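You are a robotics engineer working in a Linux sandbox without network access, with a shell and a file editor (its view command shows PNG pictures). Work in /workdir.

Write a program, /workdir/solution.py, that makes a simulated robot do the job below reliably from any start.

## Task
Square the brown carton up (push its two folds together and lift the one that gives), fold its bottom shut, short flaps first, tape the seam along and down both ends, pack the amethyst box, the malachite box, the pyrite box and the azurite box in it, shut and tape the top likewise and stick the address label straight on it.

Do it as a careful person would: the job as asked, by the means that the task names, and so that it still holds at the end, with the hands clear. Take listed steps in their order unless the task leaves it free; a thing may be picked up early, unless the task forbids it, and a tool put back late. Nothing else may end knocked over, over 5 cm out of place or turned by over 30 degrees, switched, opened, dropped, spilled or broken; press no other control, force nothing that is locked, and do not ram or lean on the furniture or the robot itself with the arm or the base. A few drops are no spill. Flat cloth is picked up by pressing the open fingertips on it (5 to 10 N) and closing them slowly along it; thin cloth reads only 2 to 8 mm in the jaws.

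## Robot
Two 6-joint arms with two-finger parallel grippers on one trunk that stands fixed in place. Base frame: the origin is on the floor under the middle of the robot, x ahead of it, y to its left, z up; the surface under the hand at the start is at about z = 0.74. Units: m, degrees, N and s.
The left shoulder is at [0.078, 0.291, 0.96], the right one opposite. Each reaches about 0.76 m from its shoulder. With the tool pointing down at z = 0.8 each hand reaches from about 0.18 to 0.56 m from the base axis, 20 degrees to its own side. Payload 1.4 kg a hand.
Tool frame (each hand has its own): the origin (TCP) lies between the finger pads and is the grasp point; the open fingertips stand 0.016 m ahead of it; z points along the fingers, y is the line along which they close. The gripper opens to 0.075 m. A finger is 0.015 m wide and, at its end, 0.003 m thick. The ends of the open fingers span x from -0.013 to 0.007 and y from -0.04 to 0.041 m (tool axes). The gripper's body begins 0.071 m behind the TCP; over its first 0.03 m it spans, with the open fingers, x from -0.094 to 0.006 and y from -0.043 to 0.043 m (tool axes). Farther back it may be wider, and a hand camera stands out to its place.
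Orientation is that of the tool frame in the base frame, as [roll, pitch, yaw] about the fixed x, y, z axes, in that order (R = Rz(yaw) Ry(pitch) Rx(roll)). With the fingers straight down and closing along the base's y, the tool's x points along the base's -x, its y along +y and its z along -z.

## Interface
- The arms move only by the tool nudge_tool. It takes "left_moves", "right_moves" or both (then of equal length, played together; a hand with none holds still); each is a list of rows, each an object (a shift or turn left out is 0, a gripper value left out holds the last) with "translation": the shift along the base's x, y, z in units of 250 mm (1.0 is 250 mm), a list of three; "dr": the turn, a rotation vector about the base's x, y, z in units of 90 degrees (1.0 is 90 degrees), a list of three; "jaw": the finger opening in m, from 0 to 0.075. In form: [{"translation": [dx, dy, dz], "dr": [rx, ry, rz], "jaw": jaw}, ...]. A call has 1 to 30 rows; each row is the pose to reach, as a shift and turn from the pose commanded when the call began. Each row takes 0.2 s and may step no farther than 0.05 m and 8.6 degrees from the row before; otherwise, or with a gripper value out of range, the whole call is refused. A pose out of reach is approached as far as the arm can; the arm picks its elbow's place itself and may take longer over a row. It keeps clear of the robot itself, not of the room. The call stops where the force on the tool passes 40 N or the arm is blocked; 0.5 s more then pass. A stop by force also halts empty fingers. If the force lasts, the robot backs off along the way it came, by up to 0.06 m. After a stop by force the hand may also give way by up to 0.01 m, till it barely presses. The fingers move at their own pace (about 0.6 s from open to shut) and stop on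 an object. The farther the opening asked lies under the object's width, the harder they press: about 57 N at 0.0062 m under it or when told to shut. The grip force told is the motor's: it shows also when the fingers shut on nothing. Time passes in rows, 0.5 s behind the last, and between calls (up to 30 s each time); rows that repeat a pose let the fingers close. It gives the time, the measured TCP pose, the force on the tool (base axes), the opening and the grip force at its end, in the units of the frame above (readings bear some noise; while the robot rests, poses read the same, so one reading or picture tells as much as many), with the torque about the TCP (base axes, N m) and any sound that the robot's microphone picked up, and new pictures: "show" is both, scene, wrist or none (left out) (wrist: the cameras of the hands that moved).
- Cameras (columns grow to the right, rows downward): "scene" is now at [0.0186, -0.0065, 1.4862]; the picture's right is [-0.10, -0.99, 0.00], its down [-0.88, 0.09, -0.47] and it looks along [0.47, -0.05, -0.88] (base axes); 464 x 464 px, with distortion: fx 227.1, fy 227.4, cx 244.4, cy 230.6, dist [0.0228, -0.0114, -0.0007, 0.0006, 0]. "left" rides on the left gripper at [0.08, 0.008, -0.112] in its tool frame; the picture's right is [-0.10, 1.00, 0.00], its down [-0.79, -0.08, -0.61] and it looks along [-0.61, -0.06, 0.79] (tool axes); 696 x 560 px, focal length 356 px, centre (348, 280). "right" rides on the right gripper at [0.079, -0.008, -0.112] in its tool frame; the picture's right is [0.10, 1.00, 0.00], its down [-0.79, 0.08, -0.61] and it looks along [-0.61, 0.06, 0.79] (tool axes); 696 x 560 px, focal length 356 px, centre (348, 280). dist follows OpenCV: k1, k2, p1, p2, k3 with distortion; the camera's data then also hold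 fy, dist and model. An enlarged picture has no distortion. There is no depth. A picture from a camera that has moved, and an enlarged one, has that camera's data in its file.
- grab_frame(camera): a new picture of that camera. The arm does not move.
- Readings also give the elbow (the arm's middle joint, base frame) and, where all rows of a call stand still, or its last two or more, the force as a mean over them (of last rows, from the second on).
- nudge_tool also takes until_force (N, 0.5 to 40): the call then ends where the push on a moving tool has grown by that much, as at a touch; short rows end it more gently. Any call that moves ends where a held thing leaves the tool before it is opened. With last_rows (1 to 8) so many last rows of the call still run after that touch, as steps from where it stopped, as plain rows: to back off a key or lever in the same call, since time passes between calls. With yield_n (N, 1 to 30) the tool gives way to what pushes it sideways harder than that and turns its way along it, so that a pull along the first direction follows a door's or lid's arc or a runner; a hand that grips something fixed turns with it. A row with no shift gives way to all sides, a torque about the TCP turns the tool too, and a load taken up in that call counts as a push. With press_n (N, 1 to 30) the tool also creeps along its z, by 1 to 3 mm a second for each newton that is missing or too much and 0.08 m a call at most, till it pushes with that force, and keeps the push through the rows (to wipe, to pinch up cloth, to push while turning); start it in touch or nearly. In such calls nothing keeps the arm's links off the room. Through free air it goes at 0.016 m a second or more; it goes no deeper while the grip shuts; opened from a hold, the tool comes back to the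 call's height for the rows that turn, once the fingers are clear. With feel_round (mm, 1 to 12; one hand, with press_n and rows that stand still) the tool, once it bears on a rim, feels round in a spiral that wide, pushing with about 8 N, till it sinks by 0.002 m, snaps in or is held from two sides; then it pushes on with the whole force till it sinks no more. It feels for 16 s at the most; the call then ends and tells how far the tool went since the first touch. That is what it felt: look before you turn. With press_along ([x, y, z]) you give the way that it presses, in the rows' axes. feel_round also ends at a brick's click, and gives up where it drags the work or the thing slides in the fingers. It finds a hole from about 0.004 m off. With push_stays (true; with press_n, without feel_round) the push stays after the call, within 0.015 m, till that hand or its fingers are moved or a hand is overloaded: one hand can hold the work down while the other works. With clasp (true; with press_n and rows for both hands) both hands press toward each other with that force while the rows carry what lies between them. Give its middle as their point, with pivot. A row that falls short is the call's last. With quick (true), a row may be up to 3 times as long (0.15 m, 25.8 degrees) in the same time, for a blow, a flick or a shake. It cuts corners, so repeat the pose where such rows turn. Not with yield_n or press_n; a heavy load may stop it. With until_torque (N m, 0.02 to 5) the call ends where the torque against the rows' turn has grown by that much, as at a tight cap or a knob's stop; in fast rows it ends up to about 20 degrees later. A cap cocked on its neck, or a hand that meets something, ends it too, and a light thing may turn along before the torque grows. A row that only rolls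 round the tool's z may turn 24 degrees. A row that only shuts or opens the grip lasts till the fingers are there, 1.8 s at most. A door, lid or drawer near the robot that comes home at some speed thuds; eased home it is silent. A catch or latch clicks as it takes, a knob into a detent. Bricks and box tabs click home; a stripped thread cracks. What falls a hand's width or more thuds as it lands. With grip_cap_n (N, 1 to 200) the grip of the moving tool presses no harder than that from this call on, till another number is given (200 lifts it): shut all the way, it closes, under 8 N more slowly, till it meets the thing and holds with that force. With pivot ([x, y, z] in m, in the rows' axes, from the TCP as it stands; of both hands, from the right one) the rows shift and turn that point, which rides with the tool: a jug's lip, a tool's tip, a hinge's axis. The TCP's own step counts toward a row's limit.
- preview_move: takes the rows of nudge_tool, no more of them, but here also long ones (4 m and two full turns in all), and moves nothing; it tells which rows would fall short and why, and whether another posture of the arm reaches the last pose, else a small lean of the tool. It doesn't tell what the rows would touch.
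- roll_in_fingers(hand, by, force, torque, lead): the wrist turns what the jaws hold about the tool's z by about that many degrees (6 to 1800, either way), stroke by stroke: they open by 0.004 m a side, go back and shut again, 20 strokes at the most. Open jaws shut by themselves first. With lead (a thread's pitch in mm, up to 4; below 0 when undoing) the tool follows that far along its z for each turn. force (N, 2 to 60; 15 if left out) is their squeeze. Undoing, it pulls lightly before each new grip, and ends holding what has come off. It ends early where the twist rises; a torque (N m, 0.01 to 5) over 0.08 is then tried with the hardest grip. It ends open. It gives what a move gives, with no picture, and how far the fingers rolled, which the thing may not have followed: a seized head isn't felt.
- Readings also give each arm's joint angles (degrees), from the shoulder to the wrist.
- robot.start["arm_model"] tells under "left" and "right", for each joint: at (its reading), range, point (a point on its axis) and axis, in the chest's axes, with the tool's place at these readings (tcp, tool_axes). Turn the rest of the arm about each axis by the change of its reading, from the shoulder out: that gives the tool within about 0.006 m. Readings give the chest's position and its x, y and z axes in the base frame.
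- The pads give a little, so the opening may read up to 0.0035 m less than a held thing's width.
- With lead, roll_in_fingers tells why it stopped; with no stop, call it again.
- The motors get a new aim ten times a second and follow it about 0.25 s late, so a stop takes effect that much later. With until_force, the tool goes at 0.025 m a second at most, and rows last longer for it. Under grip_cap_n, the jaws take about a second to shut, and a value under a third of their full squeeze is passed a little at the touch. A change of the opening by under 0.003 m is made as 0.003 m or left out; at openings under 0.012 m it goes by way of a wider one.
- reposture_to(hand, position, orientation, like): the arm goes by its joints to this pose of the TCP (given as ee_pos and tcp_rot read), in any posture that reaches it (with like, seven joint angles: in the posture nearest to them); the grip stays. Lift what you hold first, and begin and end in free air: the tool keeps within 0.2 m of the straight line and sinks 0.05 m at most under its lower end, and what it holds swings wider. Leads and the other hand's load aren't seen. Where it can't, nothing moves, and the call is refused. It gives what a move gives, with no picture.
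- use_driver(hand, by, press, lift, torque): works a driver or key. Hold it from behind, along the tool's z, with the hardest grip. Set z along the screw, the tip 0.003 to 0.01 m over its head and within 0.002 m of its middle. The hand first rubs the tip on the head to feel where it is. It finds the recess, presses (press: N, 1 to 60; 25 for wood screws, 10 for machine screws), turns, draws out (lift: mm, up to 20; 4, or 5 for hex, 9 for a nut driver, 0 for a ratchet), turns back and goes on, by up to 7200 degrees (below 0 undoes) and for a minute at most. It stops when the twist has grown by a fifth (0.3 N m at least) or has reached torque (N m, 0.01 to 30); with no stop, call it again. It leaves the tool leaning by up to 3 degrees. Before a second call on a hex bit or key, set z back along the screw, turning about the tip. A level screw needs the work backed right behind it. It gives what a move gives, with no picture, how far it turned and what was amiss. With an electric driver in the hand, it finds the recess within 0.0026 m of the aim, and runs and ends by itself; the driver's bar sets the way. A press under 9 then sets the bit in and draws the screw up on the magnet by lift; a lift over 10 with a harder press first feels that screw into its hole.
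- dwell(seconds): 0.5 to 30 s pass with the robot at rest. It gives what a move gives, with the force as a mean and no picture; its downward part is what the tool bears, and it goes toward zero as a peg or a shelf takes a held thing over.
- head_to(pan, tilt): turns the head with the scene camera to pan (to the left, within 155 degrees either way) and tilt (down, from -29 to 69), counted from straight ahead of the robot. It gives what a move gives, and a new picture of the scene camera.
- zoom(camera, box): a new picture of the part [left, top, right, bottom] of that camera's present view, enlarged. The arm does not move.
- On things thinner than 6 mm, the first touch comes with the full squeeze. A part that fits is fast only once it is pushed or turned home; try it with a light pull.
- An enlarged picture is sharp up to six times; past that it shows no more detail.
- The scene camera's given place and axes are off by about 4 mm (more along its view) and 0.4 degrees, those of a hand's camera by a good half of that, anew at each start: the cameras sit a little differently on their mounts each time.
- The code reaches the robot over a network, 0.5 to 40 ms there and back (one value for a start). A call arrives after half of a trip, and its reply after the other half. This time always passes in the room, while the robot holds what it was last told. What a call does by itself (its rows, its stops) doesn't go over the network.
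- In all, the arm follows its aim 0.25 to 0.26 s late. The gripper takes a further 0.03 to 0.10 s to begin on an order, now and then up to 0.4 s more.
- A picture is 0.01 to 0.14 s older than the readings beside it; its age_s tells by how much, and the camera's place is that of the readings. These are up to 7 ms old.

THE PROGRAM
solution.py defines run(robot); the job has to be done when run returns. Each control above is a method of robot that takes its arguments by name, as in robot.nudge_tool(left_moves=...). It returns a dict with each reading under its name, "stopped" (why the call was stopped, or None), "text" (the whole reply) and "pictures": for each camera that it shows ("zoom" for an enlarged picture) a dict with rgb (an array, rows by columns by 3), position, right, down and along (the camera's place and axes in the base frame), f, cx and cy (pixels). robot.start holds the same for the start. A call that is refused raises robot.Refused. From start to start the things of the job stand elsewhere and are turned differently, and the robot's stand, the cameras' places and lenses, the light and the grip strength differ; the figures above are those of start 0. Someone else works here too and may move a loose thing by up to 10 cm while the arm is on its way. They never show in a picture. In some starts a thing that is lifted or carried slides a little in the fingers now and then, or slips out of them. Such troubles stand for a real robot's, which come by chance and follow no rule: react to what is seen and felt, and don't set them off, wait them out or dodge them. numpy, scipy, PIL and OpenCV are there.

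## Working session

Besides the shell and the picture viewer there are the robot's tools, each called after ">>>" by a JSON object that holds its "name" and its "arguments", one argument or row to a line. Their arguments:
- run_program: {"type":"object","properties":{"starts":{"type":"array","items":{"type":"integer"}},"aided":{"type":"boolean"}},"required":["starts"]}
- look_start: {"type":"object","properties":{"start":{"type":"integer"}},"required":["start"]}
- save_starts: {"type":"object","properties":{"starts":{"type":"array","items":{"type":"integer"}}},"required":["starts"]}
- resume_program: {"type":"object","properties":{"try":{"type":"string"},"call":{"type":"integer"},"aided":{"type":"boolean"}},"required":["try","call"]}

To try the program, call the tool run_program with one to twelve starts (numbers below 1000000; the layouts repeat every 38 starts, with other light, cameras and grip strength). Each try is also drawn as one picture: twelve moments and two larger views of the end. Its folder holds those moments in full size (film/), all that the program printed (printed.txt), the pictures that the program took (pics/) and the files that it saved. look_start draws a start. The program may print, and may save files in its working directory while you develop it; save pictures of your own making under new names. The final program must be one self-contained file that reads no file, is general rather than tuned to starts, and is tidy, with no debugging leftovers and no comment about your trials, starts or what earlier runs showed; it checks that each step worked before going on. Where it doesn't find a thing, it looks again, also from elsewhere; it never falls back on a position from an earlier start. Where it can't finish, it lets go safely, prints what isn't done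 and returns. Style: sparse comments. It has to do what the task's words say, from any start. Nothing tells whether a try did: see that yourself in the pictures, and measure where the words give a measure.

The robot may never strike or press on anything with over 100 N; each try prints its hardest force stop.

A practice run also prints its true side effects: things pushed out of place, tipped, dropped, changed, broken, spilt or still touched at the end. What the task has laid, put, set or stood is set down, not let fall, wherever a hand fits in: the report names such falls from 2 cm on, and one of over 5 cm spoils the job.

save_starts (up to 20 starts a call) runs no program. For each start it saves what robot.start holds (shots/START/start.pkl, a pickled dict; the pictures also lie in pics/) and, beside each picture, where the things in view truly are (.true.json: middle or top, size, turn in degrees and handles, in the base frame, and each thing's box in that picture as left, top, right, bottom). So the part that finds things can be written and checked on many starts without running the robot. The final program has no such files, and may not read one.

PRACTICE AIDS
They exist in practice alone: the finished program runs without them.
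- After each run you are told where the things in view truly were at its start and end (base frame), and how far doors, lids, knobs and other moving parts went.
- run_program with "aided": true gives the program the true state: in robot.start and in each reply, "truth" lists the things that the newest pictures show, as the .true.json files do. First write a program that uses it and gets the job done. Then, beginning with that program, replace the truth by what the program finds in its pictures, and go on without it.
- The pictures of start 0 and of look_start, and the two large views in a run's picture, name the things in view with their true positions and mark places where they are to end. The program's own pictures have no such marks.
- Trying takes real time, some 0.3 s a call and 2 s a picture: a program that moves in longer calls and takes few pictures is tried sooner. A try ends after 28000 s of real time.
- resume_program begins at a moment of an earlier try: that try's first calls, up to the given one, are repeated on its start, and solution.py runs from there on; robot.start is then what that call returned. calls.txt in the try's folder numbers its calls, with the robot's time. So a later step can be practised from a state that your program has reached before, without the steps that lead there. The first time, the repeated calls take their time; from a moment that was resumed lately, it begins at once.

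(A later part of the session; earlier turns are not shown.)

>>> {"name": "run_program", "arguments": {
  "starts": [23,31,35,36,28,32,16,27,37,19,13,9],
  "aided": true
}}

```text
start 23: the program ran to its end; ended at 1662 s after 933 calls; force stops 0; side effects: none; picture: runs/108_start23/film.png
truly, at the start (base frame, m): brown carton middle [0.304, -0.008, 0.742], turned -49.0 degrees; amethyst box middle [0.37, 0.408, 0.757], turned -84.0 degrees; brown carton inside top [0.272, -0.036, 0.813], turned -49.0 degrees; malachite box middle [0.331, 0.262, 0.757], turned 137.0 degrees; pyrite box middle [0.217, 0.174, 0.757], turned 134.0 degrees; azurite box middle [0.221, 0.264, 0.757], turned -146.0 degrees; address label middle [0.468, 0.162, 0.815], turned -93.0 degrees; brown carton left wall middle [0.281, 0.018, 0.748], turned to 2.0 degrees (shut 90.0, open 0.0); brown carton left top flap middle [0.342, 0.07, 0.748], turned to 0.0 degrees (shut 90.0, open 0.0); brown carton left bottom flap middle [0.221, -0.034, 0.748], turned to 0.0 degrees (shut 90.0, open 0.0); brown carton front top flap middle [0.368, 0.046, 0.742], turned to 0.0 degrees (shut 90.0, open 0.0); brown carton front bottom flap middle [0.241, -0.063, 0.742], turned to 0.0 degrees (shut 90.0, open 0.0); brown carton back wall middle [0.396, -0.114, 0.751], turned to 178.0 degrees (shut 90.0, open 0.0); brown carton back top flap middle [0.459, -0.06, 0.751], turned to 0.0 degrees (shut 90.0, open 0.0); brown carton back bottom flap middle [0.332, -0.169, 0.751], turned to 0.0 degrees (shut 90.0, open 0.0); label feeder middle [0.494, 0.161, 0.777], turned -93.0 degrees
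truly, at the end (base frame, m): brown carton middle [0.449, -0.039, 0.79], turned -64.0 degrees; address label middle [0.405, -0.059, 0.84], turned -155.0 degrees; red tape gun middle [0.382, -0.445, 0.769], turned 42.0 degrees; brown carton back wall middle [0.321, -0.103, 0.79], turned to 90.3 degrees (shut 90.0, open 0.0)
truly, parts that move: brown carton left wall turns from 90 (shut) to 0 (open) degrees: 2 at the start, 2 to 135 on the way, 89.7 at the end; brown carton left top flap turns from 90 (shut) to 0 (open) degrees: 0 at the start, 0 to 164.6 on the way, 100 at the end; brown carton left bottom flap turns from 90 (shut) to 0 (open) degrees: 0 at the start, 0 to 164.1 on the way, 89.7 at the end; brown carton front top flap turns from 90 (shut) to 0 (open) degrees: 0 at the start, -0.8 to 91 on the way, 90.8 at the end; brown carton front bottom flap turns from 90 (shut) to 0 (open) degrees: 0 at the start, 0 to 91.2 on the way, 90 at the end; brown carton back wall turns from 90 (shut) to 0 (open) degrees: 178 at the start, 45 to 178 on the way, 90.3 at the end; brown carton back top flap turns from 90 (shut) to 0 (open) degrees: 0 at the start, -9.3 to 90.9 on the way, 90.8 at the end; brown carton back bottom flap turns from 90 (shut) to 0 (open) degrees: 0 at the start, -10.6 to 91.2 on the way, 90 at the end

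start 31: the program ran to its end; ended at 1414 s after 787 calls; force stops 0; side effects: none; picture: runs/108_start31/film.png
truly, at the start (base frame, m): brown carton middle [0.398, -0.017, 0.742], turned -60.0 degrees; amethyst box middle [0.307, 0.212, 0.757], turned 6.0 degrees; brown carton inside top [0.361, -0.038, 0.813], turned -60.0 degrees; malachite box middle [0.427, 0.376, 0.757], turned 169.0 degrees; pyrite box middle [0.459, 0.223, 0.757], turned 120.0 degrees; azurite box middle [0.609, 0.328, 0.757], turned 80.0 degrees; address label middle [0.563, 0.17, 0.815], turned -87.0 degrees; brown carton left bottom flap middle [0.311, -0.026, 0.748], turned to 0.0 degrees (shut 90.0, open 0.0); brown carton front bottom flap middle [0.325, -0.058, 0.742], turned to 0.0 degrees (shut 90.0, open 0.0); brown carton left wall middle [0.38, 0.014, 0.748], turned to 2.0 degrees (shut 90.0, open 0.0); brown carton back bottom flap middle [0.395, -0.18, 0.751], turned to 0.0 degrees (shut 90.0, open 0.0); brown carton left top flap middle [0.449, 0.054, 0.748], turned to 0.0 degrees (shut 90.0, open 0.0); brown carton back wall middle [0.468, -0.138, 0.751], turned to 178.0 degrees (shut 90.0, open 0.0); brown carton front top flap middle [0.47, 0.025, 0.742], turned to 0.0 degrees (shut 90.0, open 0.0); brown carton back top flap middle [0.54, -0.096, 0.751], turned to 0.0 degrees (shut 90.0, open 0.0); label feeder middle [0.589, 0.171, 0.777], turned -87.0 degrees
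truly, at the end (base frame, m): brown carton middle [0.444, -0.043, 0.79], turned -84.0 degrees; address label middle [0.39, -0.044, 0.841], turned -172.0 degrees; red tape gun middle [0.448, -0.347, 0.769], turned 8.0 degrees; brown carton right wall middle [0.384, -0.158, 0.79], turned to 89.5 degrees (shut 90.0, open 0.0); brown carton right top flap middle [0.38, -0.123, 0.827], turned to 101.1 degrees (shut 90.0, open 0.0)
truly, parts that move: brown carton left bottom flap turns from 90 (shut) to 0 (open) degrees: 0 at the start, 0 to 166.5 on the way, 89.7 at the end; brown carton front bottom flap turns from 90 (shut) to 0 (open) degrees: 0 at the start, 0 to 91.1 on the way, 90 at the end; brown carton left wall turns from 90 (shut) to 0 (open) degrees: 2 at the start, 2 to 135 on the way, 89.5 at the end; brown carton back bottom flap turns from 90 (shut) to 0 (open) degrees: 0 at the start, -10.7 to 91.2 on the way, 90 at the end; brown carton left top flap turns from 90 (shut) to 0 (open) degrees: 0 at the start, 0 to 163.9 on the way, 99.5 at the end; brown carton back wall turns from 90 (shut) to 0 (open) degrees: 178 at the start, 45 to 178 on the way, 90.5 at the end; brown carton front top flap turns from 90 (shut) to 0 (open) degrees: 0 at the start, -0.3 to 90.9 on the way, 89.5 at the end; brown carton back top flap turns from 90 (shut) to 0 (open) degrees: 0 at the start, -8.9 to 91.3 on the way, 91 at the end

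start 35: the program ran to its end; ended at 1401 s after 817 calls; force stops 0; side effects: none; picture: runs/108_start35/film.png
truly, at the start (base frame, m): brown carton middle [0.4, -0.017, 0.742], turned -71.0 degrees; amethyst box middle [0.355, 0.256, 0.757], turned 6.0 degrees; brown carton inside top [0.36, -0.031, 0.813], turned -71.0 degrees; malachite box middle [0.332, 0.358, 0.757], turned -85.0 degrees; pyrite box middle [0.376, 0.175, 0.757], turned -104.0 degrees; azurite box middle [0.461, 0.387, 0.757], turned -137.0 degrees; address label middle [0.565, 0.252, 0.815], turned -101.0 degrees; brown carton left bottom flap middle [0.313, -0.011, 0.748], turned to 0.0 degrees (shut 90.0, open 0.0); brown carton front bottom flap middle [0.321, -0.045, 0.742], turned to 0.0 degrees (shut 90.0, open 0.0); brown carton left wall middle [0.388, 0.016, 0.748], turned to 2.0 degrees (shut 90.0, open 0.0); brown carton left top flap middle [0.463, 0.042, 0.748], turned to 0.0 degrees (shut 90.0, open 0.0); brown carton back bottom flap middle [0.367, -0.177, 0.751], turned to 0.0 degrees (shut 90.0, open 0.0); brown carton front top flap middle [0.479, 0.011, 0.742], turned to 0.0 degrees (shut 90.0, open 0.0); brown carton back wall middle [0.446, -0.149, 0.751], turned to 178.0 degrees (shut 90.0, open 0.0); brown carton back top flap middle [0.525, -0.121, 0.751], turned to 0.0 degrees (shut 90.0, open 0.0); label feeder middle [0.59, 0.247, 0.777], turned -101.0 degrees
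truly, at the end (base frame, m): brown carton middle [0.441, -0.048, 0.79], turned -84.0 degrees; address label middle [0.394, -0.063, 0.84], turned -175.0 degrees; red tape gun middle [0.431, -0.364, 0.769], turned 34.0 degrees; brown carton right wall middle [0.381, -0.165, 0.79], turned to 87.5 degrees (shut 90.0, open 0.0); brown carton right top flap middle [0.376, -0.13, 0.828], turned to 99.5 degrees (shut 90.0, open 0.0)
truly, parts that move: brown carton left bottom flap turns from 90 (shut) to 0 (open) degrees: 0 at the start, 0 to 166.4 on the way, 89.7 at the end; brown carton front bottom flap turns from 90 (shut) to 0 (open) degrees: 0 at the start, 0 to 90.7 on the way, 90 at the end; brown carton left wall turns from 90 (shut) to 0 (open) degrees: 2 at the start, 2 to 135 on the way, 87.5 at the end; brown carton left top flap turns from 90 (shut) to 0 (open) degrees: 0 at the start, 0 to 162.6 on the way, 98.8 at the end; brown carton back bottom flap turns from 90 (shut) to 0 (open) degrees: 0 at the start, -11.3 to 90.7 on the way, 90 at the end; brown carton front top flap turns from 90 (shut) to 0 (open) degrees: 0 at the start, -0.5 to 90.6 on the way, 90.6 at the end; brown carton back wall turns from 90 (shut) to 0 (open) degrees: 178 at the start, 45 to 178 on the way, 92.5 at the end; brown carton back top flap turns from 90 (shut) to 0 (open) degrees: 0 at the start, -12.7 to 90.6 on the way, 90.5 at the end

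start 36: the program ran to its end; ended at 1300 s after 725 calls; force stops 0; side effects: none; picture: runs/108_start36/film.png
truly, at the start (base frame, m): brown carton middle [0.393, -0.067, 0.742], turned -80.0 degrees; amethyst box middle [0.307, 0.244, 0.757], turned 117.0 degrees; brown carton inside top [0.351, -0.074, 0.813], turned -80.0 degrees; malachite box middle [0.324, 0.379, 0.757], turned 156.0 degrees; pyrite box middle [0.394, 0.251, 0.757], turned -70.0 degrees; azurite box middle [0.498, 0.336, 0.757], turned 65.0 degrees; address label middle [0.6, 0.159, 0.815], turned -101.0 degrees; brown carton left bottom flap middle [0.308, -0.046, 0.748], turned to 0.0 degrees (shut 90.0, open 0.0); brown carton front bottom flap middle [0.31, -0.081, 0.742], turned to 0.0 degrees (shut 90.0, open 0.0); brown carton left wall middle [0.387, -0.033, 0.748], turned to 2.0 degrees (shut 90.0, open 0.0); brown carton left top flap middle [0.466, -0.019, 0.748], turned to 0.0 degrees (shut 90.0, open 0.0); brown carton back bottom flap middle [0.333, -0.219, 0.751], turned to 0.0 degrees (shut 90.0, open 0.0); brown carton front top flap middle [0.475, -0.053, 0.742], turned to 0.0 degrees (shut 90.0, open 0.0); brown carton back wall middle [0.416, -0.205, 0.751], turned to 178.0 degrees (shut 90.0, open 0.0); brown carton back top flap middle [0.499, -0.191, 0.751], turned to 0.0 degrees (shut 90.0, open 0.0); label feeder middle [0.626, 0.154, 0.777], turned -101.0 degrees
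truly, at the end (base frame, m): address label middle [0.39, -0.067, 0.839], turned -179.0 degrees; brown carton right wall middle [0.371, -0.169, 0.79], turned to 90.0 degrees (shut 90.0, open 0.0); brown carton right top flap middle [0.371, -0.134, 0.828], turned to 100.7 degrees (shut 90.0, open 0.0); red tape gun middle [0.508, -0.426, 0.769], turned 14.0 degrees
truly, parts that move: brown carton left bottom flap turns from 90 (shut) to 0 (open) degrees: 0 at the start, 0 to 165.1 on the way, 89.7 at the end; brown carton front bottom flap turns from 90 (shut) to 0 (open) degrees: 0 at the start, -0.6 to 91.1 on the way, 90 at the end; brown carton left wall turns from 90 (shut) to 0 (open) degrees: 2 at the start, 2 to 135 on the way, 90 at the end; brown carton left top flap turns from 90 (shut) to 0 (open) degrees: 0 at the start, 0 to 165.4 on the way, 100.5 at the end; brown carton back bottom flap turns from 90 (shut) to 0 (open) degrees: 0 at the start, -10.4 to 91.1 on the way, 90 at the end; brown carton front top flap turns from 90 (shut) to 0 (open) degrees: 0 at the start, -0.7 to 91.1 on the way, 91.1 at the end; brown carton back wall turns from 90 (shut) to 0 (open) degrees: 178 at the start, 45 to 178 on the way, 90 at the end; brown carton back top flap turns from 90 (shut) to 0 (open) degrees: 0 at the start, -10.9 to 91.1 on the way, 90.9 at the end

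start 28: the program ran to its end; ended at 1289 s after 729 calls; force stops 0; side effects: none; picture: runs/108_start28/film.png
truly, at the start (base frame, m): brown carton middle [0.453, -0.059, 0.742], turned -84.0 degrees; amethyst box middle [0.321, 0.277, 0.757], turned 36.0 degrees; brown carton inside top [0.411, -0.063, 0.813], turned -84.0 degrees; malachite box middle [0.312, 0.403, 0.757], turned 138.0 degrees; pyrite box middle [0.424, 0.183, 0.757], turned 146.0 degrees; azurite box middle [0.442, 0.3, 0.757], turned 0.0 degrees; address label middle [0.573, 0.256, 0.815], turned -111.0 degrees; brown carton left bottom flap middle [0.37, -0.032, 0.748], turned to 0.0 degrees (shut 90.0, open 0.0); brown carton front bottom flap middle [0.37, -0.068, 0.742], turned to 0.0 degrees (shut 90.0, open 0.0); brown carton left wall middle [0.449, -0.024, 0.748], turned to 2.0 degrees (shut 90.0, open 0.0); brown carton back bottom flap middle [0.385, -0.207, 0.751], turned to 0.0 degrees (shut 90.0, open 0.0); brown carton left top flap middle [0.529, -0.016, 0.748], turned to 0.0 degrees (shut 90.0, open 0.0); label feeder middle [0.597, 0.246, 0.777], turned -111.0 degrees; brown carton front top flap middle [0.537, -0.05, 0.742], turned to 0.0 degrees (shut 90.0, open 0.0); brown carton back wall middle [0.468, -0.198, 0.751], turned to 178.0 degrees (shut 90.0, open 0.0); brown carton back top flap middle [0.551, -0.189, 0.751], turned to 0.0 degrees (shut 90.0, open 0.0)
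truly, at the end (base frame, m): brown carton middle [0.438, -0.07, 0.79], turned -90.0 degrees; address label middle [0.384, -0.066, 0.841], turned -178.0 degrees; brown carton right wall middle [0.367, -0.179, 0.79], turned to 88.6 degrees (shut 90.0, open 0.0); brown carton right top flap middle [0.366, -0.144, 0.828], turned to 100.6 degrees (shut 90.0, open 0.0); red tape gun middle [0.484, -0.366, 0.769], turned 9.0 degrees
truly, parts that move: brown carton left bottom flap turns from 90 (shut) to 0 (open) degrees: 0 at the start, 0 to 166.2 on the way, 89.7 at the end; brown carton front bottom flap turns from 90 (shut) to 0 (open) degrees: 0 at the start, 0 to 91.1 on the way, 90 at the end; brown carton left wall turns from 90 (shut) to 0 (open) degrees: 2 at the start, 2 to 135 on the way, 88.6 at the end; brown carton back bottom flap turns from 90 (shut) to 0 (open) degrees: 0 at the start, -12.1 to 90.8 on the way, 90 at the end; brown carton left top flap turns from 90 (shut) to 0 (open) degrees: 0 at the start, 0 to 161.4 on the way, 100.7 at the end; brown carton front top flap turns from 90 (shut) to 0 (open) degrees: 0 at the start, -0.4 to 90.9 on the way, 90.8 at the end; brown carton back wall turns from 90 (shut) to 0 (open) degrees: 178 at the start, 45 to 178 on the way, 91.4 at the end; brown carton back top flap turns from 90 (shut) to 0 (open) degrees: 0 at the start, -9.6 to 90.4 on the way, 90.4 at the end

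start 32: the program ran to its end; ended at 1411 s after 779 calls; force stops 0; side effects: none; picture: runs/108_start32/film.png
truly, at the start (base frame, m): brown carton middle [0.48, -0.135, 0.742], turned -90.0 degrees; amethyst box middle [0.428, 0.219, 0.757], turned 69.0 degrees; brown carton inside top [0.437, -0.135, 0.813], turned -90.0 degrees; malachite box middle [0.356, 0.202, 0.757], turned 81.0 degrees; pyrite box middle [0.425, 0.11, 0.757], turned 79.0 degrees; azurite box middle [0.612, 0.225, 0.757], turned -165.0 degrees; address label middle [0.61, 0.12, 0.815], turned -90.0 degrees; brown carton left bottom flap middle [0.4, -0.1, 0.748], turned to 0.0 degrees (shut 90.0, open 0.0); brown carton front bottom flap middle [0.396, -0.135, 0.742], turned to 0.0 degrees (shut 90.0, open 0.0); brown carton left wall middle [0.48, -0.1, 0.748], turned to 2.0 degrees (shut 90.0, open 0.0); brown carton back bottom flap middle [0.396, -0.275, 0.751], turned to 0.0 degrees (shut 90.0, open 0.0); brown carton back wall middle [0.48, -0.275, 0.751], turned to 178.0 degrees (shut 90.0, open 0.0); brown carton left top flap middle [0.559, -0.1, 0.748], turned to 0.0 degrees (shut 90.0, open 0.0); brown carton front top flap middle [0.563, -0.135, 0.742], turned to 0.0 degrees (shut 90.0, open 0.0); brown carton back top flap middle [0.563, -0.275, 0.751], turned to 0.0 degrees (shut 90.0, open 0.0); label feeder middle [0.636, 0.12, 0.777], turned -90.0 degrees
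truly, at the end (base frame, m): address label middle [0.411, -0.072, 0.839], turned -178.0 degrees; red tape gun middle [0.506, -0.494, 0.769], turned 14.0 degrees
truly, parts that move: brown carton left bottom flap turns from 90 (shut) to 0 (open) degrees: 0 at the start, 0 to 164.3 on the way, 89.7 at the end; brown carton front bottom flap turns from 90 (shut) to 0 (open) degrees: 0 at the start, 0 to 91.1 on the way, 90 at the end; brown carton left wall turns from 90 (shut) to 0 (open) degrees: 2 at the start, 2 to 135 on the way, 90.2 at the end; brown carton back bottom flap turns from 90 (shut) to 0 (open) degrees: 0 at the start, -10.9 to 91.1 on the way, 90 at the end; brown carton back wall turns from 90 (shut) to 0 (open) degrees: 178 at the start, 45 to 178 on the way, 89.8 at the end; brown carton left top flap turns from 90 (shut) to 0 (open) degrees: 0 at the start, 0 to 167.4 on the way, 101.7 at the end; brown carton front top flap turns from 90 (shut) to 0 (open) degrees: 0 at the start, 0 to 91 on the way, 90.9 at the end; brown carton back top flap turns from 90 (shut) to 0 (open) degrees: 0 at the start, -8.7 to 91.1 on the way, 90.8 at the end

start 16: the program ran to its end; ended at 1757 s after 990 calls; force stops 0; side effects: none; picture: runs/108_start16/film.png
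truly, at the start (base frame, m): brown carton middle [0.393, -0.13, 0.742], turned -68.0 degrees; amethyst box middle [0.233, 0.083, 0.757], turned -98.0 degrees; brown carton inside top [0.354, -0.146, 0.813], turned -68.0 degrees; malachite box middle [0.324, 0.088, 0.757], turned -68.0 degrees; pyrite box middle [0.418, 0.138, 0.757], turned 161.0 degrees; azurite box middle [0.312, 0.249, 0.757], turned -61.0 degrees; address label middle [0.522, 0.142, 0.815], turned -77.0 degrees; brown carton left bottom flap middle [0.306, -0.127, 0.748], turned to 0.0 degrees (shut 90.0, open 0.0); brown carton front bottom flap middle [0.315, -0.161, 0.742], turned to 0.0 degrees (shut 90.0, open 0.0); brown carton left wall middle [0.381, -0.098, 0.748], turned to 2.0 degrees (shut 90.0, open 0.0); brown carton left top flap middle [0.455, -0.068, 0.748], turned to 0.0 degrees (shut 90.0, open 0.0); label feeder middle [0.547, 0.148, 0.777], turned -77.0 degrees; brown carton front top flap middle [0.471, -0.099, 0.742], turned to 0.0 degrees (shut 90.0, open 0.0); brown carton back bottom flap middle [0.367, -0.291, 0.751], turned to 0.0 degrees (shut 90.0, open 0.0); brown carton back wall middle [0.445, -0.26, 0.751], turned to 178.0 degrees (shut 90.0, open 0.0); brown carton back top flap middle [0.523, -0.229, 0.751], turned to 0.0 degrees (shut 90.0, open 0.0)
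truly, at the end (base frame, m): address label middle [0.394, -0.144, 0.84], turned -164.0 degrees; red tape gun middle [0.434, -0.534, 0.769], turned -4.0 degrees; brown carton right wall middle [0.404, -0.25, 0.79], turned to 87.8 degrees (shut 90.0, open 0.0); brown carton right top flap middle [0.393, -0.217, 0.827], turned to 101.9 degrees (shut 90.0, open 0.0); brown carton back wall middle [0.305, -0.171, 0.79], turned to 92.2 degrees (shut 90.0, open 0.0); brown carton back top flap middle [0.339, -0.16, 0.838], turned to 90.7 degrees (shut 90.0, open 0.0)
truly, parts that move: brown carton left bottom flap turns from 90 (shut) to 0 (open) degrees: 0 at the start, 0 to 167 on the way, 89.7 at the end; brown carton front bottom flap turns from 90 (shut) to 0 (open) degrees: 0 at the start, 0 to 90.7 on the way, 90 at the end; brown carton left wall turns from 90 (shut) to 0 (open) degrees: 2 at the start, 2 to 135 on the way, 87.8 at the end; brown carton left top flap turns from 90 (shut) to 0 (open) degrees: 0 at the start, 0 to 163.6 on the way, 99.4 at the end; brown carton front top flap turns from 90 (shut) to 0 (open) degrees: 0 at the start, -0.1 to 90.7 on the way, 90.6 at the end; brown carton back bottom flap turns from 90 (shut) to 0 (open) degrees: 0 at the start, -8.6 to 90.6 on the way, 90 at the end; brown carton back wall turns from 90 (shut) to 0 (open) degrees: 178 at the start, 45 to 178 on the way, 92.2 at the end; brown carton back top flap turns from 90 (shut) to 0 (open) degrees: 0 at the start, -1 to 90.7 on the way, 90.7 at the end

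start 27: the program ran to its end; ended at 746 s after 428 calls; force stops 1, the hardest at 40 N; side effects: swap gun on the floor; picture: runs/108_start27/film.png
truly, at the start (base frame, m): brown carton middle [0.43, -0.085, 0.742], turned -90.0 degrees; amethyst box middle [0.287, 0.134, 0.757], turned -54.0 degrees; brown carton inside top [0.387, -0.085, 0.813], turned -90.0 degrees; malachite box middle [0.615, 0.052, 0.757], turned -106.0 degrees; pyrite box middle [0.299, 0.28, 0.757], turned -34.0 degrees; azurite box middle [0.47, 0.208, 0.757], turned 158.0 degrees; address label middle [0.56, 0.17, 0.815], turned -90.0 degrees; brown carton right bottom flap middle [0.35, -0.26, 0.744], turned to -0.0 degrees (shut 90.0, open 0.0); red tape gun middle [0.464, -0.456, 0.769], turned 10.0 degrees; brown carton back bottom flap middle [0.346, -0.225, 0.751], turned to 0.0 degrees (shut 90.0, open 0.0); brown carton right wall middle [0.43, -0.26, 0.744], turned to 2.0 degrees (shut 90.0, open 0.0); brown carton back wall middle [0.43, -0.225, 0.751], turned to 178.0 degrees (shut 90.0, open 0.0); brown carton right top flap middle [0.51, -0.26, 0.744], turned to -0.0 degrees (shut 90.0, open 0.0); label feeder middle [0.586, 0.17, 0.777], turned -90.0 degrees; brown carton back top flap middle [0.513, -0.225, 0.751], turned to 0.0 degrees (shut 90.0, open 0.0); brown carton left bottom flap middle [0.35, -0.05, 0.748], turned to 0.0 degrees (shut 90.0, open 0.0)
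truly, at the end (base frame, m): brown carton middle [0.448, 0.0, 0.859], turned 83.0 degrees; amethyst box middle [0.286, 0.136, 0.757], turned -52.0 degrees; brown carton inside top [0.376, 0.008, 0.901], turned 83.0 degrees; malachite box middle [0.417, 0.293, 0.757], turned -3.0 degrees; pyrite box middle [0.299, 0.28, 0.757], turned -34.0 degrees; azurite box middle [0.381, 0.194, 0.757], turned 176.0 degrees; address label middle [0.56, 0.17, 0.815], turned -90.0 degrees
truly, parts that move: brown carton right bottom flap turns from 90 (shut) to 0 (open) degrees: -0 at the start, -0 to 164.7 on the way, 99.7 at the end; brown carton back bottom flap turns from 90 (shut) to 0 (open) degrees: 0 at the start, -9.9 to 90.1 on the way, 90.1 at the end; brown carton right wall turns from 90 (shut) to 0 (open) degrees: 2 at the start, 2 to 135 on the way, 89.4 at the end; brown carton back wall turns from 90 (shut) to 0 (open) degrees: 178 at the start, 45 to 178 on the way, 90.6 at the end; brown carton right top flap turns from 90 (shut) to 0 (open) degrees: -0 at the start, -0 to 0.1 on the way, 0.1 at the end; brown carton back top flap turns from 90 (shut) to 0 (open) degrees: 0 at the start, -3.1 to 2.7 on the way, -0.4 at the end; brown carton left bottom flap turns from 90 (shut) to 0 (open) degrees: 0 at the start, 0 to 165.1 on the way, 101.5 at the end; brown carton front bottom flap turns from 90 (shut) to 0 (open) degrees: 0 at the start, 0 to 91.2 on the way, 91 at the end

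start 37: the program ran to its end; ended at 1448 s after 818 calls; force stops 0; side effects: none; picture: runs/108_start37/film.png
truly, at the start (base frame, m): brown carton middle [0.505, -0.117, 0.742], turned -81.0 degrees; amethyst box middle [0.366, 0.132, 0.757], turned 6.0 degrees; brown carton inside top [0.464, -0.124, 0.813], turned -81.0 degrees; malachite box middle [0.321, 0.28, 0.757], turned -66.0 degrees; pyrite box middle [0.6, 0.045, 0.757], turned -105.0 degrees; azurite box middle [0.45, 0.21, 0.757], turned -22.0 degrees; address label middle [0.564, 0.231, 0.815], turned -111.0 degrees; brown carton left bottom flap middle [0.421, -0.095, 0.748], turned to 0.0 degrees (shut 90.0, open 0.0); brown carton front bottom flap middle [0.422, -0.13, 0.742], turned to 0.0 degrees (shut 90.0, open 0.0); brown carton left wall middle [0.5, -0.083, 0.748], turned to 2.0 degrees (shut 90.0, open 0.0); label feeder middle [0.588, 0.222, 0.777], turned -111.0 degrees; brown carton back bottom flap middle [0.444, -0.268, 0.751], turned to 0.0 degrees (shut 90.0, open 0.0); brown carton left top flap middle [0.579, -0.07, 0.748], turned to 0.0 degrees (shut 90.0, open 0.0); brown carton back wall middle [0.527, -0.256, 0.751], turned to 178.0 degrees (shut 90.0, open 0.0); brown carton front top flap middle [0.588, -0.104, 0.742], turned to 0.0 degrees (shut 90.0, open 0.0); brown carton back top flap middle [0.609, -0.243, 0.751], turned to 0.0 degrees (shut 90.0, open 0.0)
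truly, at the end (base frame, m): address label middle [0.392, -0.077, 0.84], turned -179.0 degrees; red tape gun middle [0.413, -0.507, 0.769], turned 7.0 degrees; brown carton right top flap middle [0.368, -0.139, 0.827], turned to 101.5 degrees (shut 90.0, open 0.0)
truly, parts that move: brown carton left bottom flap turns from 90 (shut) to 0 (open) degrees: 0 at the start, 0 to 166.5 on the way, 89.7 at the end; brown carton front bottom flap turns from 90 (shut) to 0 (open) degrees: 0 at the start, 0 to 90.7 on the way, 90 at the end; brown carton left wall turns from 90 (shut) to 0 (open) degrees: 2 at the start, 2 to 135 on the way, 87.5 at the end; brown carton back bottom flap turns from 90 (shut) to 0 (open) degrees: 0 at the start, -9.6 to 90.6 on the way, 90 at the end; brown carton left top flap turns from 90 (shut) to 0 (open) degrees: 0 at the start, 0 to 161.2 on the way, 97.8 at the end; brown carton back wall turns from 90 (shut) to 0 (open) degrees: 178 at the start, 45 to 178 on the way, 92.5 at the end; brown carton front top flap turns from 90 (shut) to 0 (open) degrees: 0 at the start, -0.9 to 90.6 on the way, 90.5 at the end; brown carton back top flap turns from 90 (shut) to 0 (open) degrees: 0 at the start, -11.6 to 90.7 on the way, 90.6 at the end

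start 19: the program ran to its end; ended at 1283 s after 690 calls; force stops 0; side effects: none; picture: runs/108_start19/film.png
truly, at the start (base frame, m): brown carton middle [0.376, -0.218, 0.742], turned -79.0 degrees; amethyst box middle [0.277, 0.047, 0.757], turned 123.0 degrees; brown carton inside top [0.334, -0.226, 0.813], turned -79.0 degrees; malachite box middle [0.271, 0.15, 0.757], turned -111.0 degrees; pyrite box middle [0.357, 0.034, 0.757], turned -81.0 degrees; azurite box middle [0.364, 0.157, 0.757], turned 137.0 degrees; address label middle [0.522, 0.125, 0.815], turned -118.0 degrees; brown carton left bottom flap middle [0.29, -0.199, 0.748], turned to 0.0 degrees (shut 90.0, open 0.0); brown carton left wall middle [0.369, -0.183, 0.748], turned to 2.0 degrees (shut 90.0, open 0.0); brown carton front bottom flap middle [0.293, -0.234, 0.742], turned to 0.0 degrees (shut 90.0, open 0.0); brown carton left top flap middle [0.447, -0.167, 0.748], turned to 0.0 degrees (shut 90.0, open 0.0); brown carton front top flap middle [0.458, -0.201, 0.742], turned to 0.0 degrees (shut 90.0, open 0.0); brown carton back bottom flap middle [0.321, -0.371, 0.751], turned to 0.0 degrees (shut 90.0, open 0.0); brown carton back wall middle [0.403, -0.355, 0.751], turned to 178.0 degrees (shut 90.0, open 0.0); brown carton back top flap middle [0.485, -0.338, 0.751], turned to 0.0 degrees (shut 90.0, open 0.0); label feeder middle [0.545, 0.113, 0.777], turned -118.0 degrees
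truly, at the end (base frame, m): address label middle [0.383, -0.108, 0.839], turned -177.0 degrees; red tape gun middle [0.43, -0.581, 0.769], turned 38.0 degrees; brown carton right top flap middle [0.366, -0.184, 0.828], turned to 100.3 degrees (shut 90.0, open 0.0); brown carton back wall middle [0.291, -0.116, 0.79], turned to 90.1 degrees (shut 90.0, open 0.0); brown carton back top flap middle [0.326, -0.115, 0.837], turned to 91.0 degrees (shut 90.0, open 0.0)
truly, parts that move: brown carton left bottom flap turns from 90 (shut) to 0 (open) degrees: 0 at the start, 0 to 161.8 on the way, 89.7 at the end; brown carton left wall turns from 90 (shut) to 0 (open) degrees: 2 at the start, 2 to 134.4 on the way, 89.9 at the end; brown carton front bottom flap turns from 90 (shut) to 0 (open) degrees: 0 at the start, -0.8 to 91 on the way, 90 at the end; brown carton left top flap turns from 90 (shut) to 0 (open) degrees: 0 at the start, 0 to 161.7 on the way, 100.3 at the end; brown carton front top flap turns from 90 (shut) to 0 (open) degrees: 0 at the start, -1.1 to 91.1 on the way, 91 at the end; brown carton back bottom flap turns from 90 (shut) to 0 (open) degrees: 0 at the start, -10.4 to 91 on the way, 90 at the end; brown carton back wall turns from 90 (shut) to 0 (open) degrees: 178 at the start, 45.6 to 178 on the way, 90.1 at the end; brown carton back top flap turns from 90 (shut) to 0 (open) degrees: 0 at the start, -5.5 to 91 on the way, 91 at the end

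start 13: the program ran to its end; ended at 1554 s after 874 calls; force stops 0; side effects: none; picture: runs/108_start13/film.png
truly, at the start (base frame, m): brown carton middle [0.37, -0.182, 0.742], turned -112.0 degrees; amethyst box middle [0.265, 0.085, 0.757], turned -100.0 degrees; brown carton inside top [0.331, -0.167, 0.813], turned -112.0 degrees; malachite box middle [0.274, 0.223, 0.757], turned -19.0 degrees; pyrite box middle [0.416, 0.174, 0.757], turned -50.0 degrees; azurite box middle [0.35, 0.032, 0.757], turned 13.0 degrees; address label middle [0.53, 0.072, 0.815], turned -85.0 degrees; brown carton left bottom flap middle [0.309, -0.12, 0.748], turned to 0.0 degrees (shut 90.0, open 0.0); brown carton front bottom flap middle [0.293, -0.151, 0.742], turned to 0.0 degrees (shut 90.0, open 0.0); brown carton left wall middle [0.383, -0.15, 0.748], turned to 2.0 degrees (shut 90.0, open 0.0); brown carton left top flap middle [0.458, -0.179, 0.748], turned to 0.0 degrees (shut 90.0, open 0.0); brown carton front top flap middle [0.448, -0.213, 0.742], turned to 0.0 degrees (shut 90.0, open 0.0); label feeder middle [0.556, 0.074, 0.777], turned -85.0 degrees; brown carton back bottom flap middle [0.241, -0.281, 0.751], turned to 0.0 degrees (shut 90.0, open 0.0); brown carton back wall middle [0.318, -0.312, 0.751], turned to 178.0 degrees (shut 90.0, open 0.0); brown carton back top flap middle [0.396, -0.343, 0.751], turned to 0.0 degrees (shut 90.0, open 0.0)
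truly, at the end (base frame, m): address label middle [0.416, -0.152, 0.84], turned -160.0 degrees; red tape gun middle [0.451, -0.51, 0.769], turned -7.0 degrees; brown carton back wall middle [0.329, -0.19, 0.79], turned to 90.4 degrees (shut 90.0, open 0.0); brown carton right top flap middle [0.419, -0.235, 0.83], turned to 95.9 degrees (shut 90.0, open 0.0); brown carton right wall middle [0.431, -0.268, 0.79], turned to 89.6 degrees (shut 90.0, open 0.0); brown carton back top flap middle [0.362, -0.179, 0.838], turned to 90.7 degrees (shut 90.0, open 0.0)
truly, parts that move: brown carton left bottom flap turns from 90 (shut) to 0 (open) degrees: 0 at the start, 0 to 165.6 on the way, 89.7 at the end; brown carton front bottom flap turns from 90 (shut) to 0 (open) degrees: 0 at the start, -0.4 to 90.8 on the way, 90 at the end; brown carton left wall turns from 90 (shut) to 0 (open) degrees: 2 at the start, 2 to 135 on the way, 89.6 at the end; brown carton left top flap turns from 90 (shut) to 0 (open) degrees: 0 at the start, 0 to 162.1 on the way, 98.3 at the end; brown carton front top flap turns from 90 (shut) to 0 (open) degrees: 0 at the start, -1.6 to 90.9 on the way, 90.8 at the end; brown carton back bottom flap turns from 90 (shut) to 0 (open) degrees: 0 at the start, -6 to 90.8 on the way, 90 at the end; brown carton back wall turns from 90 (shut) to 0 (open) degrees: 178 at the start, 45 to 178 on the way, 90.4 at the end; brown carton back top flap turns from 90 (shut) to 0 (open) degrees: 0 at the start, -8.9 to 91 on the way, 90.7 at the end

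start 9: the program ran to its end; ended at 210 s after 129 calls; force stops 0; side effects: none; picture: runs/108_start9/film.png
truly, at the start (base frame, m): brown carton middle [0.4, -0.234, 0.742], turned -93.0 degrees; amethyst box middle [0.285, 0.055, 0.757], turned 49.0 degrees; brown carton inside top [0.358, -0.232, 0.813], turned -93.0 degrees; malachite box middle [0.301, 0.181, 0.757], turned -31.0 degrees; pyrite box middle [0.397, 0.066, 0.757], turned 170.0 degrees; azurite box middle [0.424, 0.197, 0.757], turned 70.0 degrees; address label middle [0.524, 0.017, 0.815], turned -78.0 degrees; brown carton left bottom flap middle [0.322, -0.194, 0.748], turned to 0.0 degrees (shut 90.0, open 0.0); brown carton front bottom flap middle [0.316, -0.229, 0.742], turned to 0.0 degrees (shut 90.0, open 0.0); brown carton left wall middle [0.402, -0.199, 0.748], turned to 2.0 degrees (shut 90.0, open 0.0); label feeder middle [0.549, 0.023, 0.777], turned -78.0 degrees; brown carton left top flap middle [0.482, -0.203, 0.748], turned to 0.0 degrees (shut 90.0, open 0.0); brown carton back bottom flap middle [0.309, -0.369, 0.751], turned to 0.0 degrees (shut 90.0, open 0.0); brown carton front top flap middle [0.484, -0.238, 0.742], turned to 0.0 degrees (shut 90.0, open 0.0); brown carton back wall middle [0.393, -0.373, 0.751], turned to 178.0 degrees (shut 90.0, open 0.0); brown carton back top flap middle [0.476, -0.378, 0.751], turned to 0.0 degrees (shut 90.0, open 0.0)
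truly, at the end (base frame, m): brown carton middle [0.339, 0.2, 0.802], turned -179.0 degrees; amethyst box middle [0.285, 0.054, 0.757], turned 49.0 degrees; brown carton inside top [0.343, 0.206, 0.884], turned -179.0 degrees; malachite box middle [0.302, 0.182, 0.757], turned -31.0 degrees; pyrite box middle [0.396, 0.064, 0.757], turned 168.0 degrees; azurite box middle [0.424, 0.197, 0.757], turned 70.0 degrees; address label middle [0.524, 0.017, 0.815], turned -79.0 degrees; brown carton right bottom flap middle [0.236, 0.238, 0.907], turned to 0.0 degrees (shut 90.0, open 0.0); brown carton front bottom flap middle [0.34, 0.275, 0.839], turned to 0.0 degrees (shut 90.0, open 0.0); brown carton right wall middle [0.235, 0.167, 0.871], turned to 89.0 degrees (shut 90.0, open 0.0); brown carton back bottom flap middle [0.345, 0.211, 0.968], turned to -1.3 degrees (shut 90.0, open 0.0); red tape gun middle [0.445, -0.572, 0.769], turned 32.0 degrees; brown carton left bottom flap middle [0.45, 0.241, 0.896], turned to -1.5 degrees (shut 90.0, open 0.0); brown carton back wall middle [0.344, 0.136, 0.93], turned to 91.0 degrees (shut 90.0, open 0.0); brown carton right top flap middle [0.234, 0.095, 0.836], turned to 0.0 degrees (shut 90.0, open 0.0); brown carton front top flap middle [0.338, 0.125, 0.764], turned to 0.6 degrees (shut 90.0, open 0.0)
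truly, parts that move: brown carton left bottom flap turns from 90 (shut) to 0 (open) degrees: 0 at the start, -1.5 to 0 on the way, -1.5 at the end; brown carton front bottom flap turns from 90 (shut) to 0 (open) degrees: 0 at the start, 0 to 0 on the way, 0 at the end; brown carton left wall turns from 90 (shut) to 0 (open) degrees: 2 at the start, 2 to 135 on the way, 89 at the end; brown carton left top flap turns from 90 (shut) to 0 (open) degrees: 0 at the start, 0 to 3 on the way, 2.2 at the end; brown carton back bottom flap turns from 90 (shut) to 0 (open) degrees: 0 at the start, -9.7 to 0 on the way, -1.3 at the end; brown carton front top flap turns from 90 (shut) to 0 (open) degrees: 0 at the start, 0 to 0.6 on the way, 0.6 at the end; brown carton back wall turns from 90 (shut) to 0 (open) degrees: 178 at the start, 45 to 178 on the way, 91 at the end; brown carton back top flap turns from 90 (shut) to 0 (open) degrees: 0 at the start, -0.6 to 0 on the way, -0.6 at the end
```

```bash
cd /workdir && for d in runs/108_start*; do echo "#### ${d##*/}"; grep -E "^==|TROUBLE|FAILED|^end|Traceback|Error|FORCED|fell| lies [^f]| lies fli|^[a-z]" $d/log.txt | grep -v "TROUBLE: forced" | awk '/^==/{h=$2" "$3" "$4;next}{if(h!=""){print "  ["h"]";h=""} print}' | cut -c1-120; done | grep -v "^  \[17\|^end"; cut -c1-170 runs/108_start9/log.txt | head -30
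```

```text
#### 108_start13
  [6 tape_end t=333.4]
  FORCED DROP carry_gun<stroke<tape_end R[186 160 -82]
     fell G[488 -457 769]y77t0 C[362 -98 859] y-94 t90 W? B?/99/48/46 T?/0/?/0
  FORCED DROP carry_gun<put_gun<tape_end R[161 29 -86]
     fell G[518 -302 769]y147t0 C[368 -63 859] y-85 t90 W? B101/102/91/91 T?/?/-0/1
  TROUBLE: the tape gun is not back in its place
#### 108_start16
  [6 tape_end t=319.8]
  FORCED DROP carry_gun<stroke<tape_end R[164 25 -85]
     fell G[483 -436 789]y124t90 C[372 -96 859] y-92 t90 W? B102/99/43/44 T?/0/?/1
   lies roller up [482 -436] 124 G[483 -436 789]y124t90
   lies roller up [481 -435] 74 G[481 -435 789]y74t90
  [8 tape_end t=600.3]
  FORCED DROP carry_gun<stroke<tape_end R[180 0 -95]
     fell G[435 -394 789]y123t90 C[372 -58 859] y91 t90 W87 B101/99/91/90 T1/?/?/-0
   lies roller up [433 -393] 122 G[435 -394 789]y123t90
  [13 tape_end t=1180.2]
  TROUBLE: the roller of the tape gun is not to be seen
  [15 tape_end t=1394.1]
  TROUBLE: the roller of the tape gun is not to be seen
  TROUBLE: the roller of the tape gun is not to be seen
  TROUBLE: the tape gun is not back in its place
#### 108_start19
  [5 fold_long_flaps t=238.4]
  TROUBLE: a long flap still stands up
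#### 108_start23
  [2 square_up t=16.3]
  TROUBLE: a move ended early: stopped in row 2 (left hand): the held thing left the tool; the commanded pose is now the
  [6 tape_end t=320.7]
  TROUBLE: a move ended early: stopped in row 9 (right hand): the held thing left the tool; the commanded pose is now th
   lies flipped [256 -458] 110 G[265 -456 767]y110t176
   lies roller up [416 -369] 156 G[426 -370 789]y155t90
  FORCED DROP carry_gun<put_gun<tape_end R[171 81 -83]
     fell G[475 -404 769]y96t0 C[383 -68 859] y-93 t90 W? B?/102/91/91 T?/-0/0/2
  [8 tape_end t=745.9]
  FORCED DROP carry_gun<stroke<tape_end R[229 104 -91]
     fell G[424 -423 769]y70t0 C[381 -71 859] y90 t90 W90 B102/?/91/91 T4/?/0/0
  [13 tape_end t=1258.2]
  TROUBLE: a move ended early: stopped in row 1 (right hand): the held thing left the tool; the commanded pose is now th
#### 108_start27
  [2 square_up t=13.0]
  TROUBLE: a move ended early: stopped in row 1 (left hand): the force on the tool passed its limit at 40 N (the reading
  [8 tape_end t=427.3]
  TROUBLE: a move ended early: stopped in row 9 (right hand): the held thing left the tool; the commanded pose is now th
  TROUBLE: not found: tape gun
  TROUBLE: not found: tape gun
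  TROUBLE: not found: tape gun
  TROUBLE: not found: tape gun
  TROUBLE: not found: tape gun
FAILED Trouble('gave up')
#### 108_start28
  [6 tape_end t=223.9]
  FORCED DROP carry_gun<stroke<tape_end R[139 190 -84]
     fell G[503 -357 769]y73t0 C[371 -75 859] y-92 t90 W? B?/100/42/46 T?/-0/0/1
  [8 tape_end t=424.0]
  FORCED DROP carry_gun<stroke<tape_end R[133 207 -84]
     fell G[519 -369 769]y78t0 C[368 -84 859] y90 t90 W88 B105/?/91/90 T0/?/-0/0
#### 108_start31
  [13 tape_end t=982.6]
  FORCED DROP carry_gun<put_gun<tape_end R[167 109 -11]
     fell G[476 -389 769]y88t0 C[371 -62 790] y92 t90 W89 B90/?/90/90 T100/?/89/91
#### 108_start32
  [10 pack t=607.6]
  TROUBLE: a move ended early: stopped in row 1 (left hand): the held thing left the tool; the commanded pose is now the
  [15 tape_end t=1066.3]
  FORCED DROP carry_gun<stroke<tape_end R[158 23 -19]
     fell G[549 -331 789]y164t90 C[389 -75 790] y-89 t90 W? B?/90/90/90 T?/98/91/91
   lies roller up [549 -331] 165 G[549 -331 789]y164t90
   lies roller up [419 -376] 169 G[419 -376 789]y169t90
  FORCED DROP carry_gun<stroke<tape_end R[269 210 -19]
     fell G[511 -443 769]y68t0 C[389 -75 838] y-89 t90 W? B?/90/?/? T?/98/91/91
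#### 108_start35
  [6 tape_end t=224.1]
  FORCED DROP carry_gun<stroke<tape_end R[157 54 -81]
     fell G[402 -368 827]y133t90 C[380 -64 859] y-95 t90 W? B?/100/42/44 T?/-0/1/1
   lies roller up [422 -381] 135 G[402 -368 827]y133t90
  TROUBLE: the tape gun is not where it was
   lies roller up [482 -351] -176 G[499 -350 789]y-174t90
   lies roller up [429 -379] -172 G[428 -381 789]y-172t90
  FORCED DROP carry_gun<stroke<tape_end R[161 51 -81]
     fell G[487 -360 769]y141t0 C[380 -64 859] y-95 t90 W? B?/100/42/44 T?/-0/1/1
  TROUBLE: the tape gun is not back in its place
#### 108_start36
  [8 tape_end t=368.2]
  FORCED DROP carry_gun<put_gun<tape_end R[162 26 -19]
     fell G[512 -480 769]y77t0 C[373 -66 859] y89 t90 W90 B101/101/91/91 T1/?/?/-1
  FORCED DROP carry_gun<stroke<tape_end R[164 157 -82]
     fell G[482 -372 769]y74t0 C[373 -66 859] y89 t90 W90 B101/?/91/91 T1/?/2/-1
#### 108_start37
  [6 tape_end t=306.6]
  FORCED DROP carry_gun<put_gun<tape_end R[296 213 -97]
     fell G[471 -479 769]y60t0  y-96 t90 W? B?/100/?/? T?/-0/?/?
  TROUBLE: the tape gun is not back in its place
#### 108_start9
  [3 stand_up t=78.6]
  TROUBLE: the carton does not stand
  TROUBLE: the carton is not as expected
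  TROUBLE: the carton is not as expected
  TROUBLE: the carton is not as expected
  TROUBLE: the carton is not as expected
  TROUBLE: the carton is not as expected
FAILED Trouble('gave up')
== 0 survey t=0.0
  cam [8 7] flat [389 -316] -3 False spot [340 -140] edge 0.19 gun [437 -587] 34
== 1 calibrate t=5.4
  offsets [9 4 0] [6 14 0]
== 2 square_up t=14.7
   folds [320 -220] 0 25 found [317 -229] -3 26
  79 see square_up ly[321 -156] y-3 s-3 sc0.61 err[-2 -5] C[331 -144 814] y-93 t0 W? B?/-0/0/0 T?/-0/?/0
== 3 stand_up t=78.6
  85 see hover<take_by_ends<slide<r ly[321 -156] y-3 s-3 sc0.61 err[-2 -5] C[331 -144 814] y-93 t0 W92 B0/-0/?/0 T1/-0/?/0
  93 see slide<raise_up<stand_up ly[395 -212] y1 s-8 sc0.51 err[-0 -17] C[403 -188 814] y-89 t0 W88 B0/-0/?/0 T1/-0/?/0
  102 see hover<raise_up<stand_up ly[395 -213] y1 s-8 sc0.51 err[-0 -18] C[403 -188 814] y-89 t0 W88 B0/-0/0/0 T1/?/?/0
  129 see recognise<raise_up<stand_u bo[376 -121] y-14 s-21 sc0.30 err[21 -4] C[362 -110 900] y-101 t71 W87 B-0/-0/0/-2 T3/?/?/-1
  129 see recognise<raise_up<stand_u bo[373 -117] y-12 s-21 sc0.33 err[19 -0] C[362 -110 900] y-101 t71 W87 B-0/-0/0/-2 T2/?/?/-1
  129 see recognise<raise_up<stand_u ly[484 -117] y-11 s8 sc0.36 err[129 -0] C[362 -110 900] y-101 t71 W87 B-0/-0/0/-2 T2/?/?/-1
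  TROUBLE: the carton does not stand
  149 see recognise<recover ly[488 -117] y0 s32 sc0.24 err[154 -278] C[342 168 866] y-179 t27 W89 B-2/?/0/-1 T?/?/1/?
  149 see recognise<recover ly[469 -140] y2 s8 sc0.25 err[135 -301] C[342 168 866] y-179 t27 W89 B-2/?/0/-1 T?/0/1/?
  TROUBLE: the carton is not as expected
  162 see recognise<recover ly[471 -166] y3 s-13 sc0.22 err[137 -327] C[342 168 866] y-179 t27 W89 B-2/?/0/-1 T?/?/1/?
  162 see recognise<recover ly[486 -117] y1 s32 sc0.26 err[152 -278] C[342 168 866] y-179 t27 W89 B-2/?/0/-1 T?/0/1/?
  TROUBLE: the carton is not as expected
  176 see recognise<recover ly[470 -161] y-1 s-3 sc0.22 err[136 -322] C[342 168 866] y-179 t27 W89 B-2/?/0/-1 T?/?/1/?
  176 see recognise<recover ly[468 -150] y3 s0 sc0.26 err[135 -312] C[342 168 866] y-179 t27 W89 B-2/?/0/-1 T?/0/1/?
  TROUBLE: the carton is not as expected
  187 see recognise<recover ly[468 -150] y3 s3 sc0.22 err[134 -311] C[342 168 866] y-179 t27 W89 B-2/?/0/-1 T?/?/1/?
  187 see recognise<recover ly[487 -114] y0 s32 sc0.27 err[153 -276] C[342 168 866] y-179 t27 W89 B-2/?/0/-1 T?/0/1/?
  TROUBLE: the carton is not as expected
  199 see recognise<recover ly[487 -117] y0 s32 sc0.24 err[153 -278] C[342 168 866] y-179 t27 W89 B-2/?/0/-1 T?/?/1/?
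  199 see recognise<recover ly[487 -114] y1 s32 sc0.27 err[153 -276] C[342 168 866] y-179 t27 W89 B-2/?/0/-1 T?/0/1/?
  TROUBLE: the carton is not as expected
```

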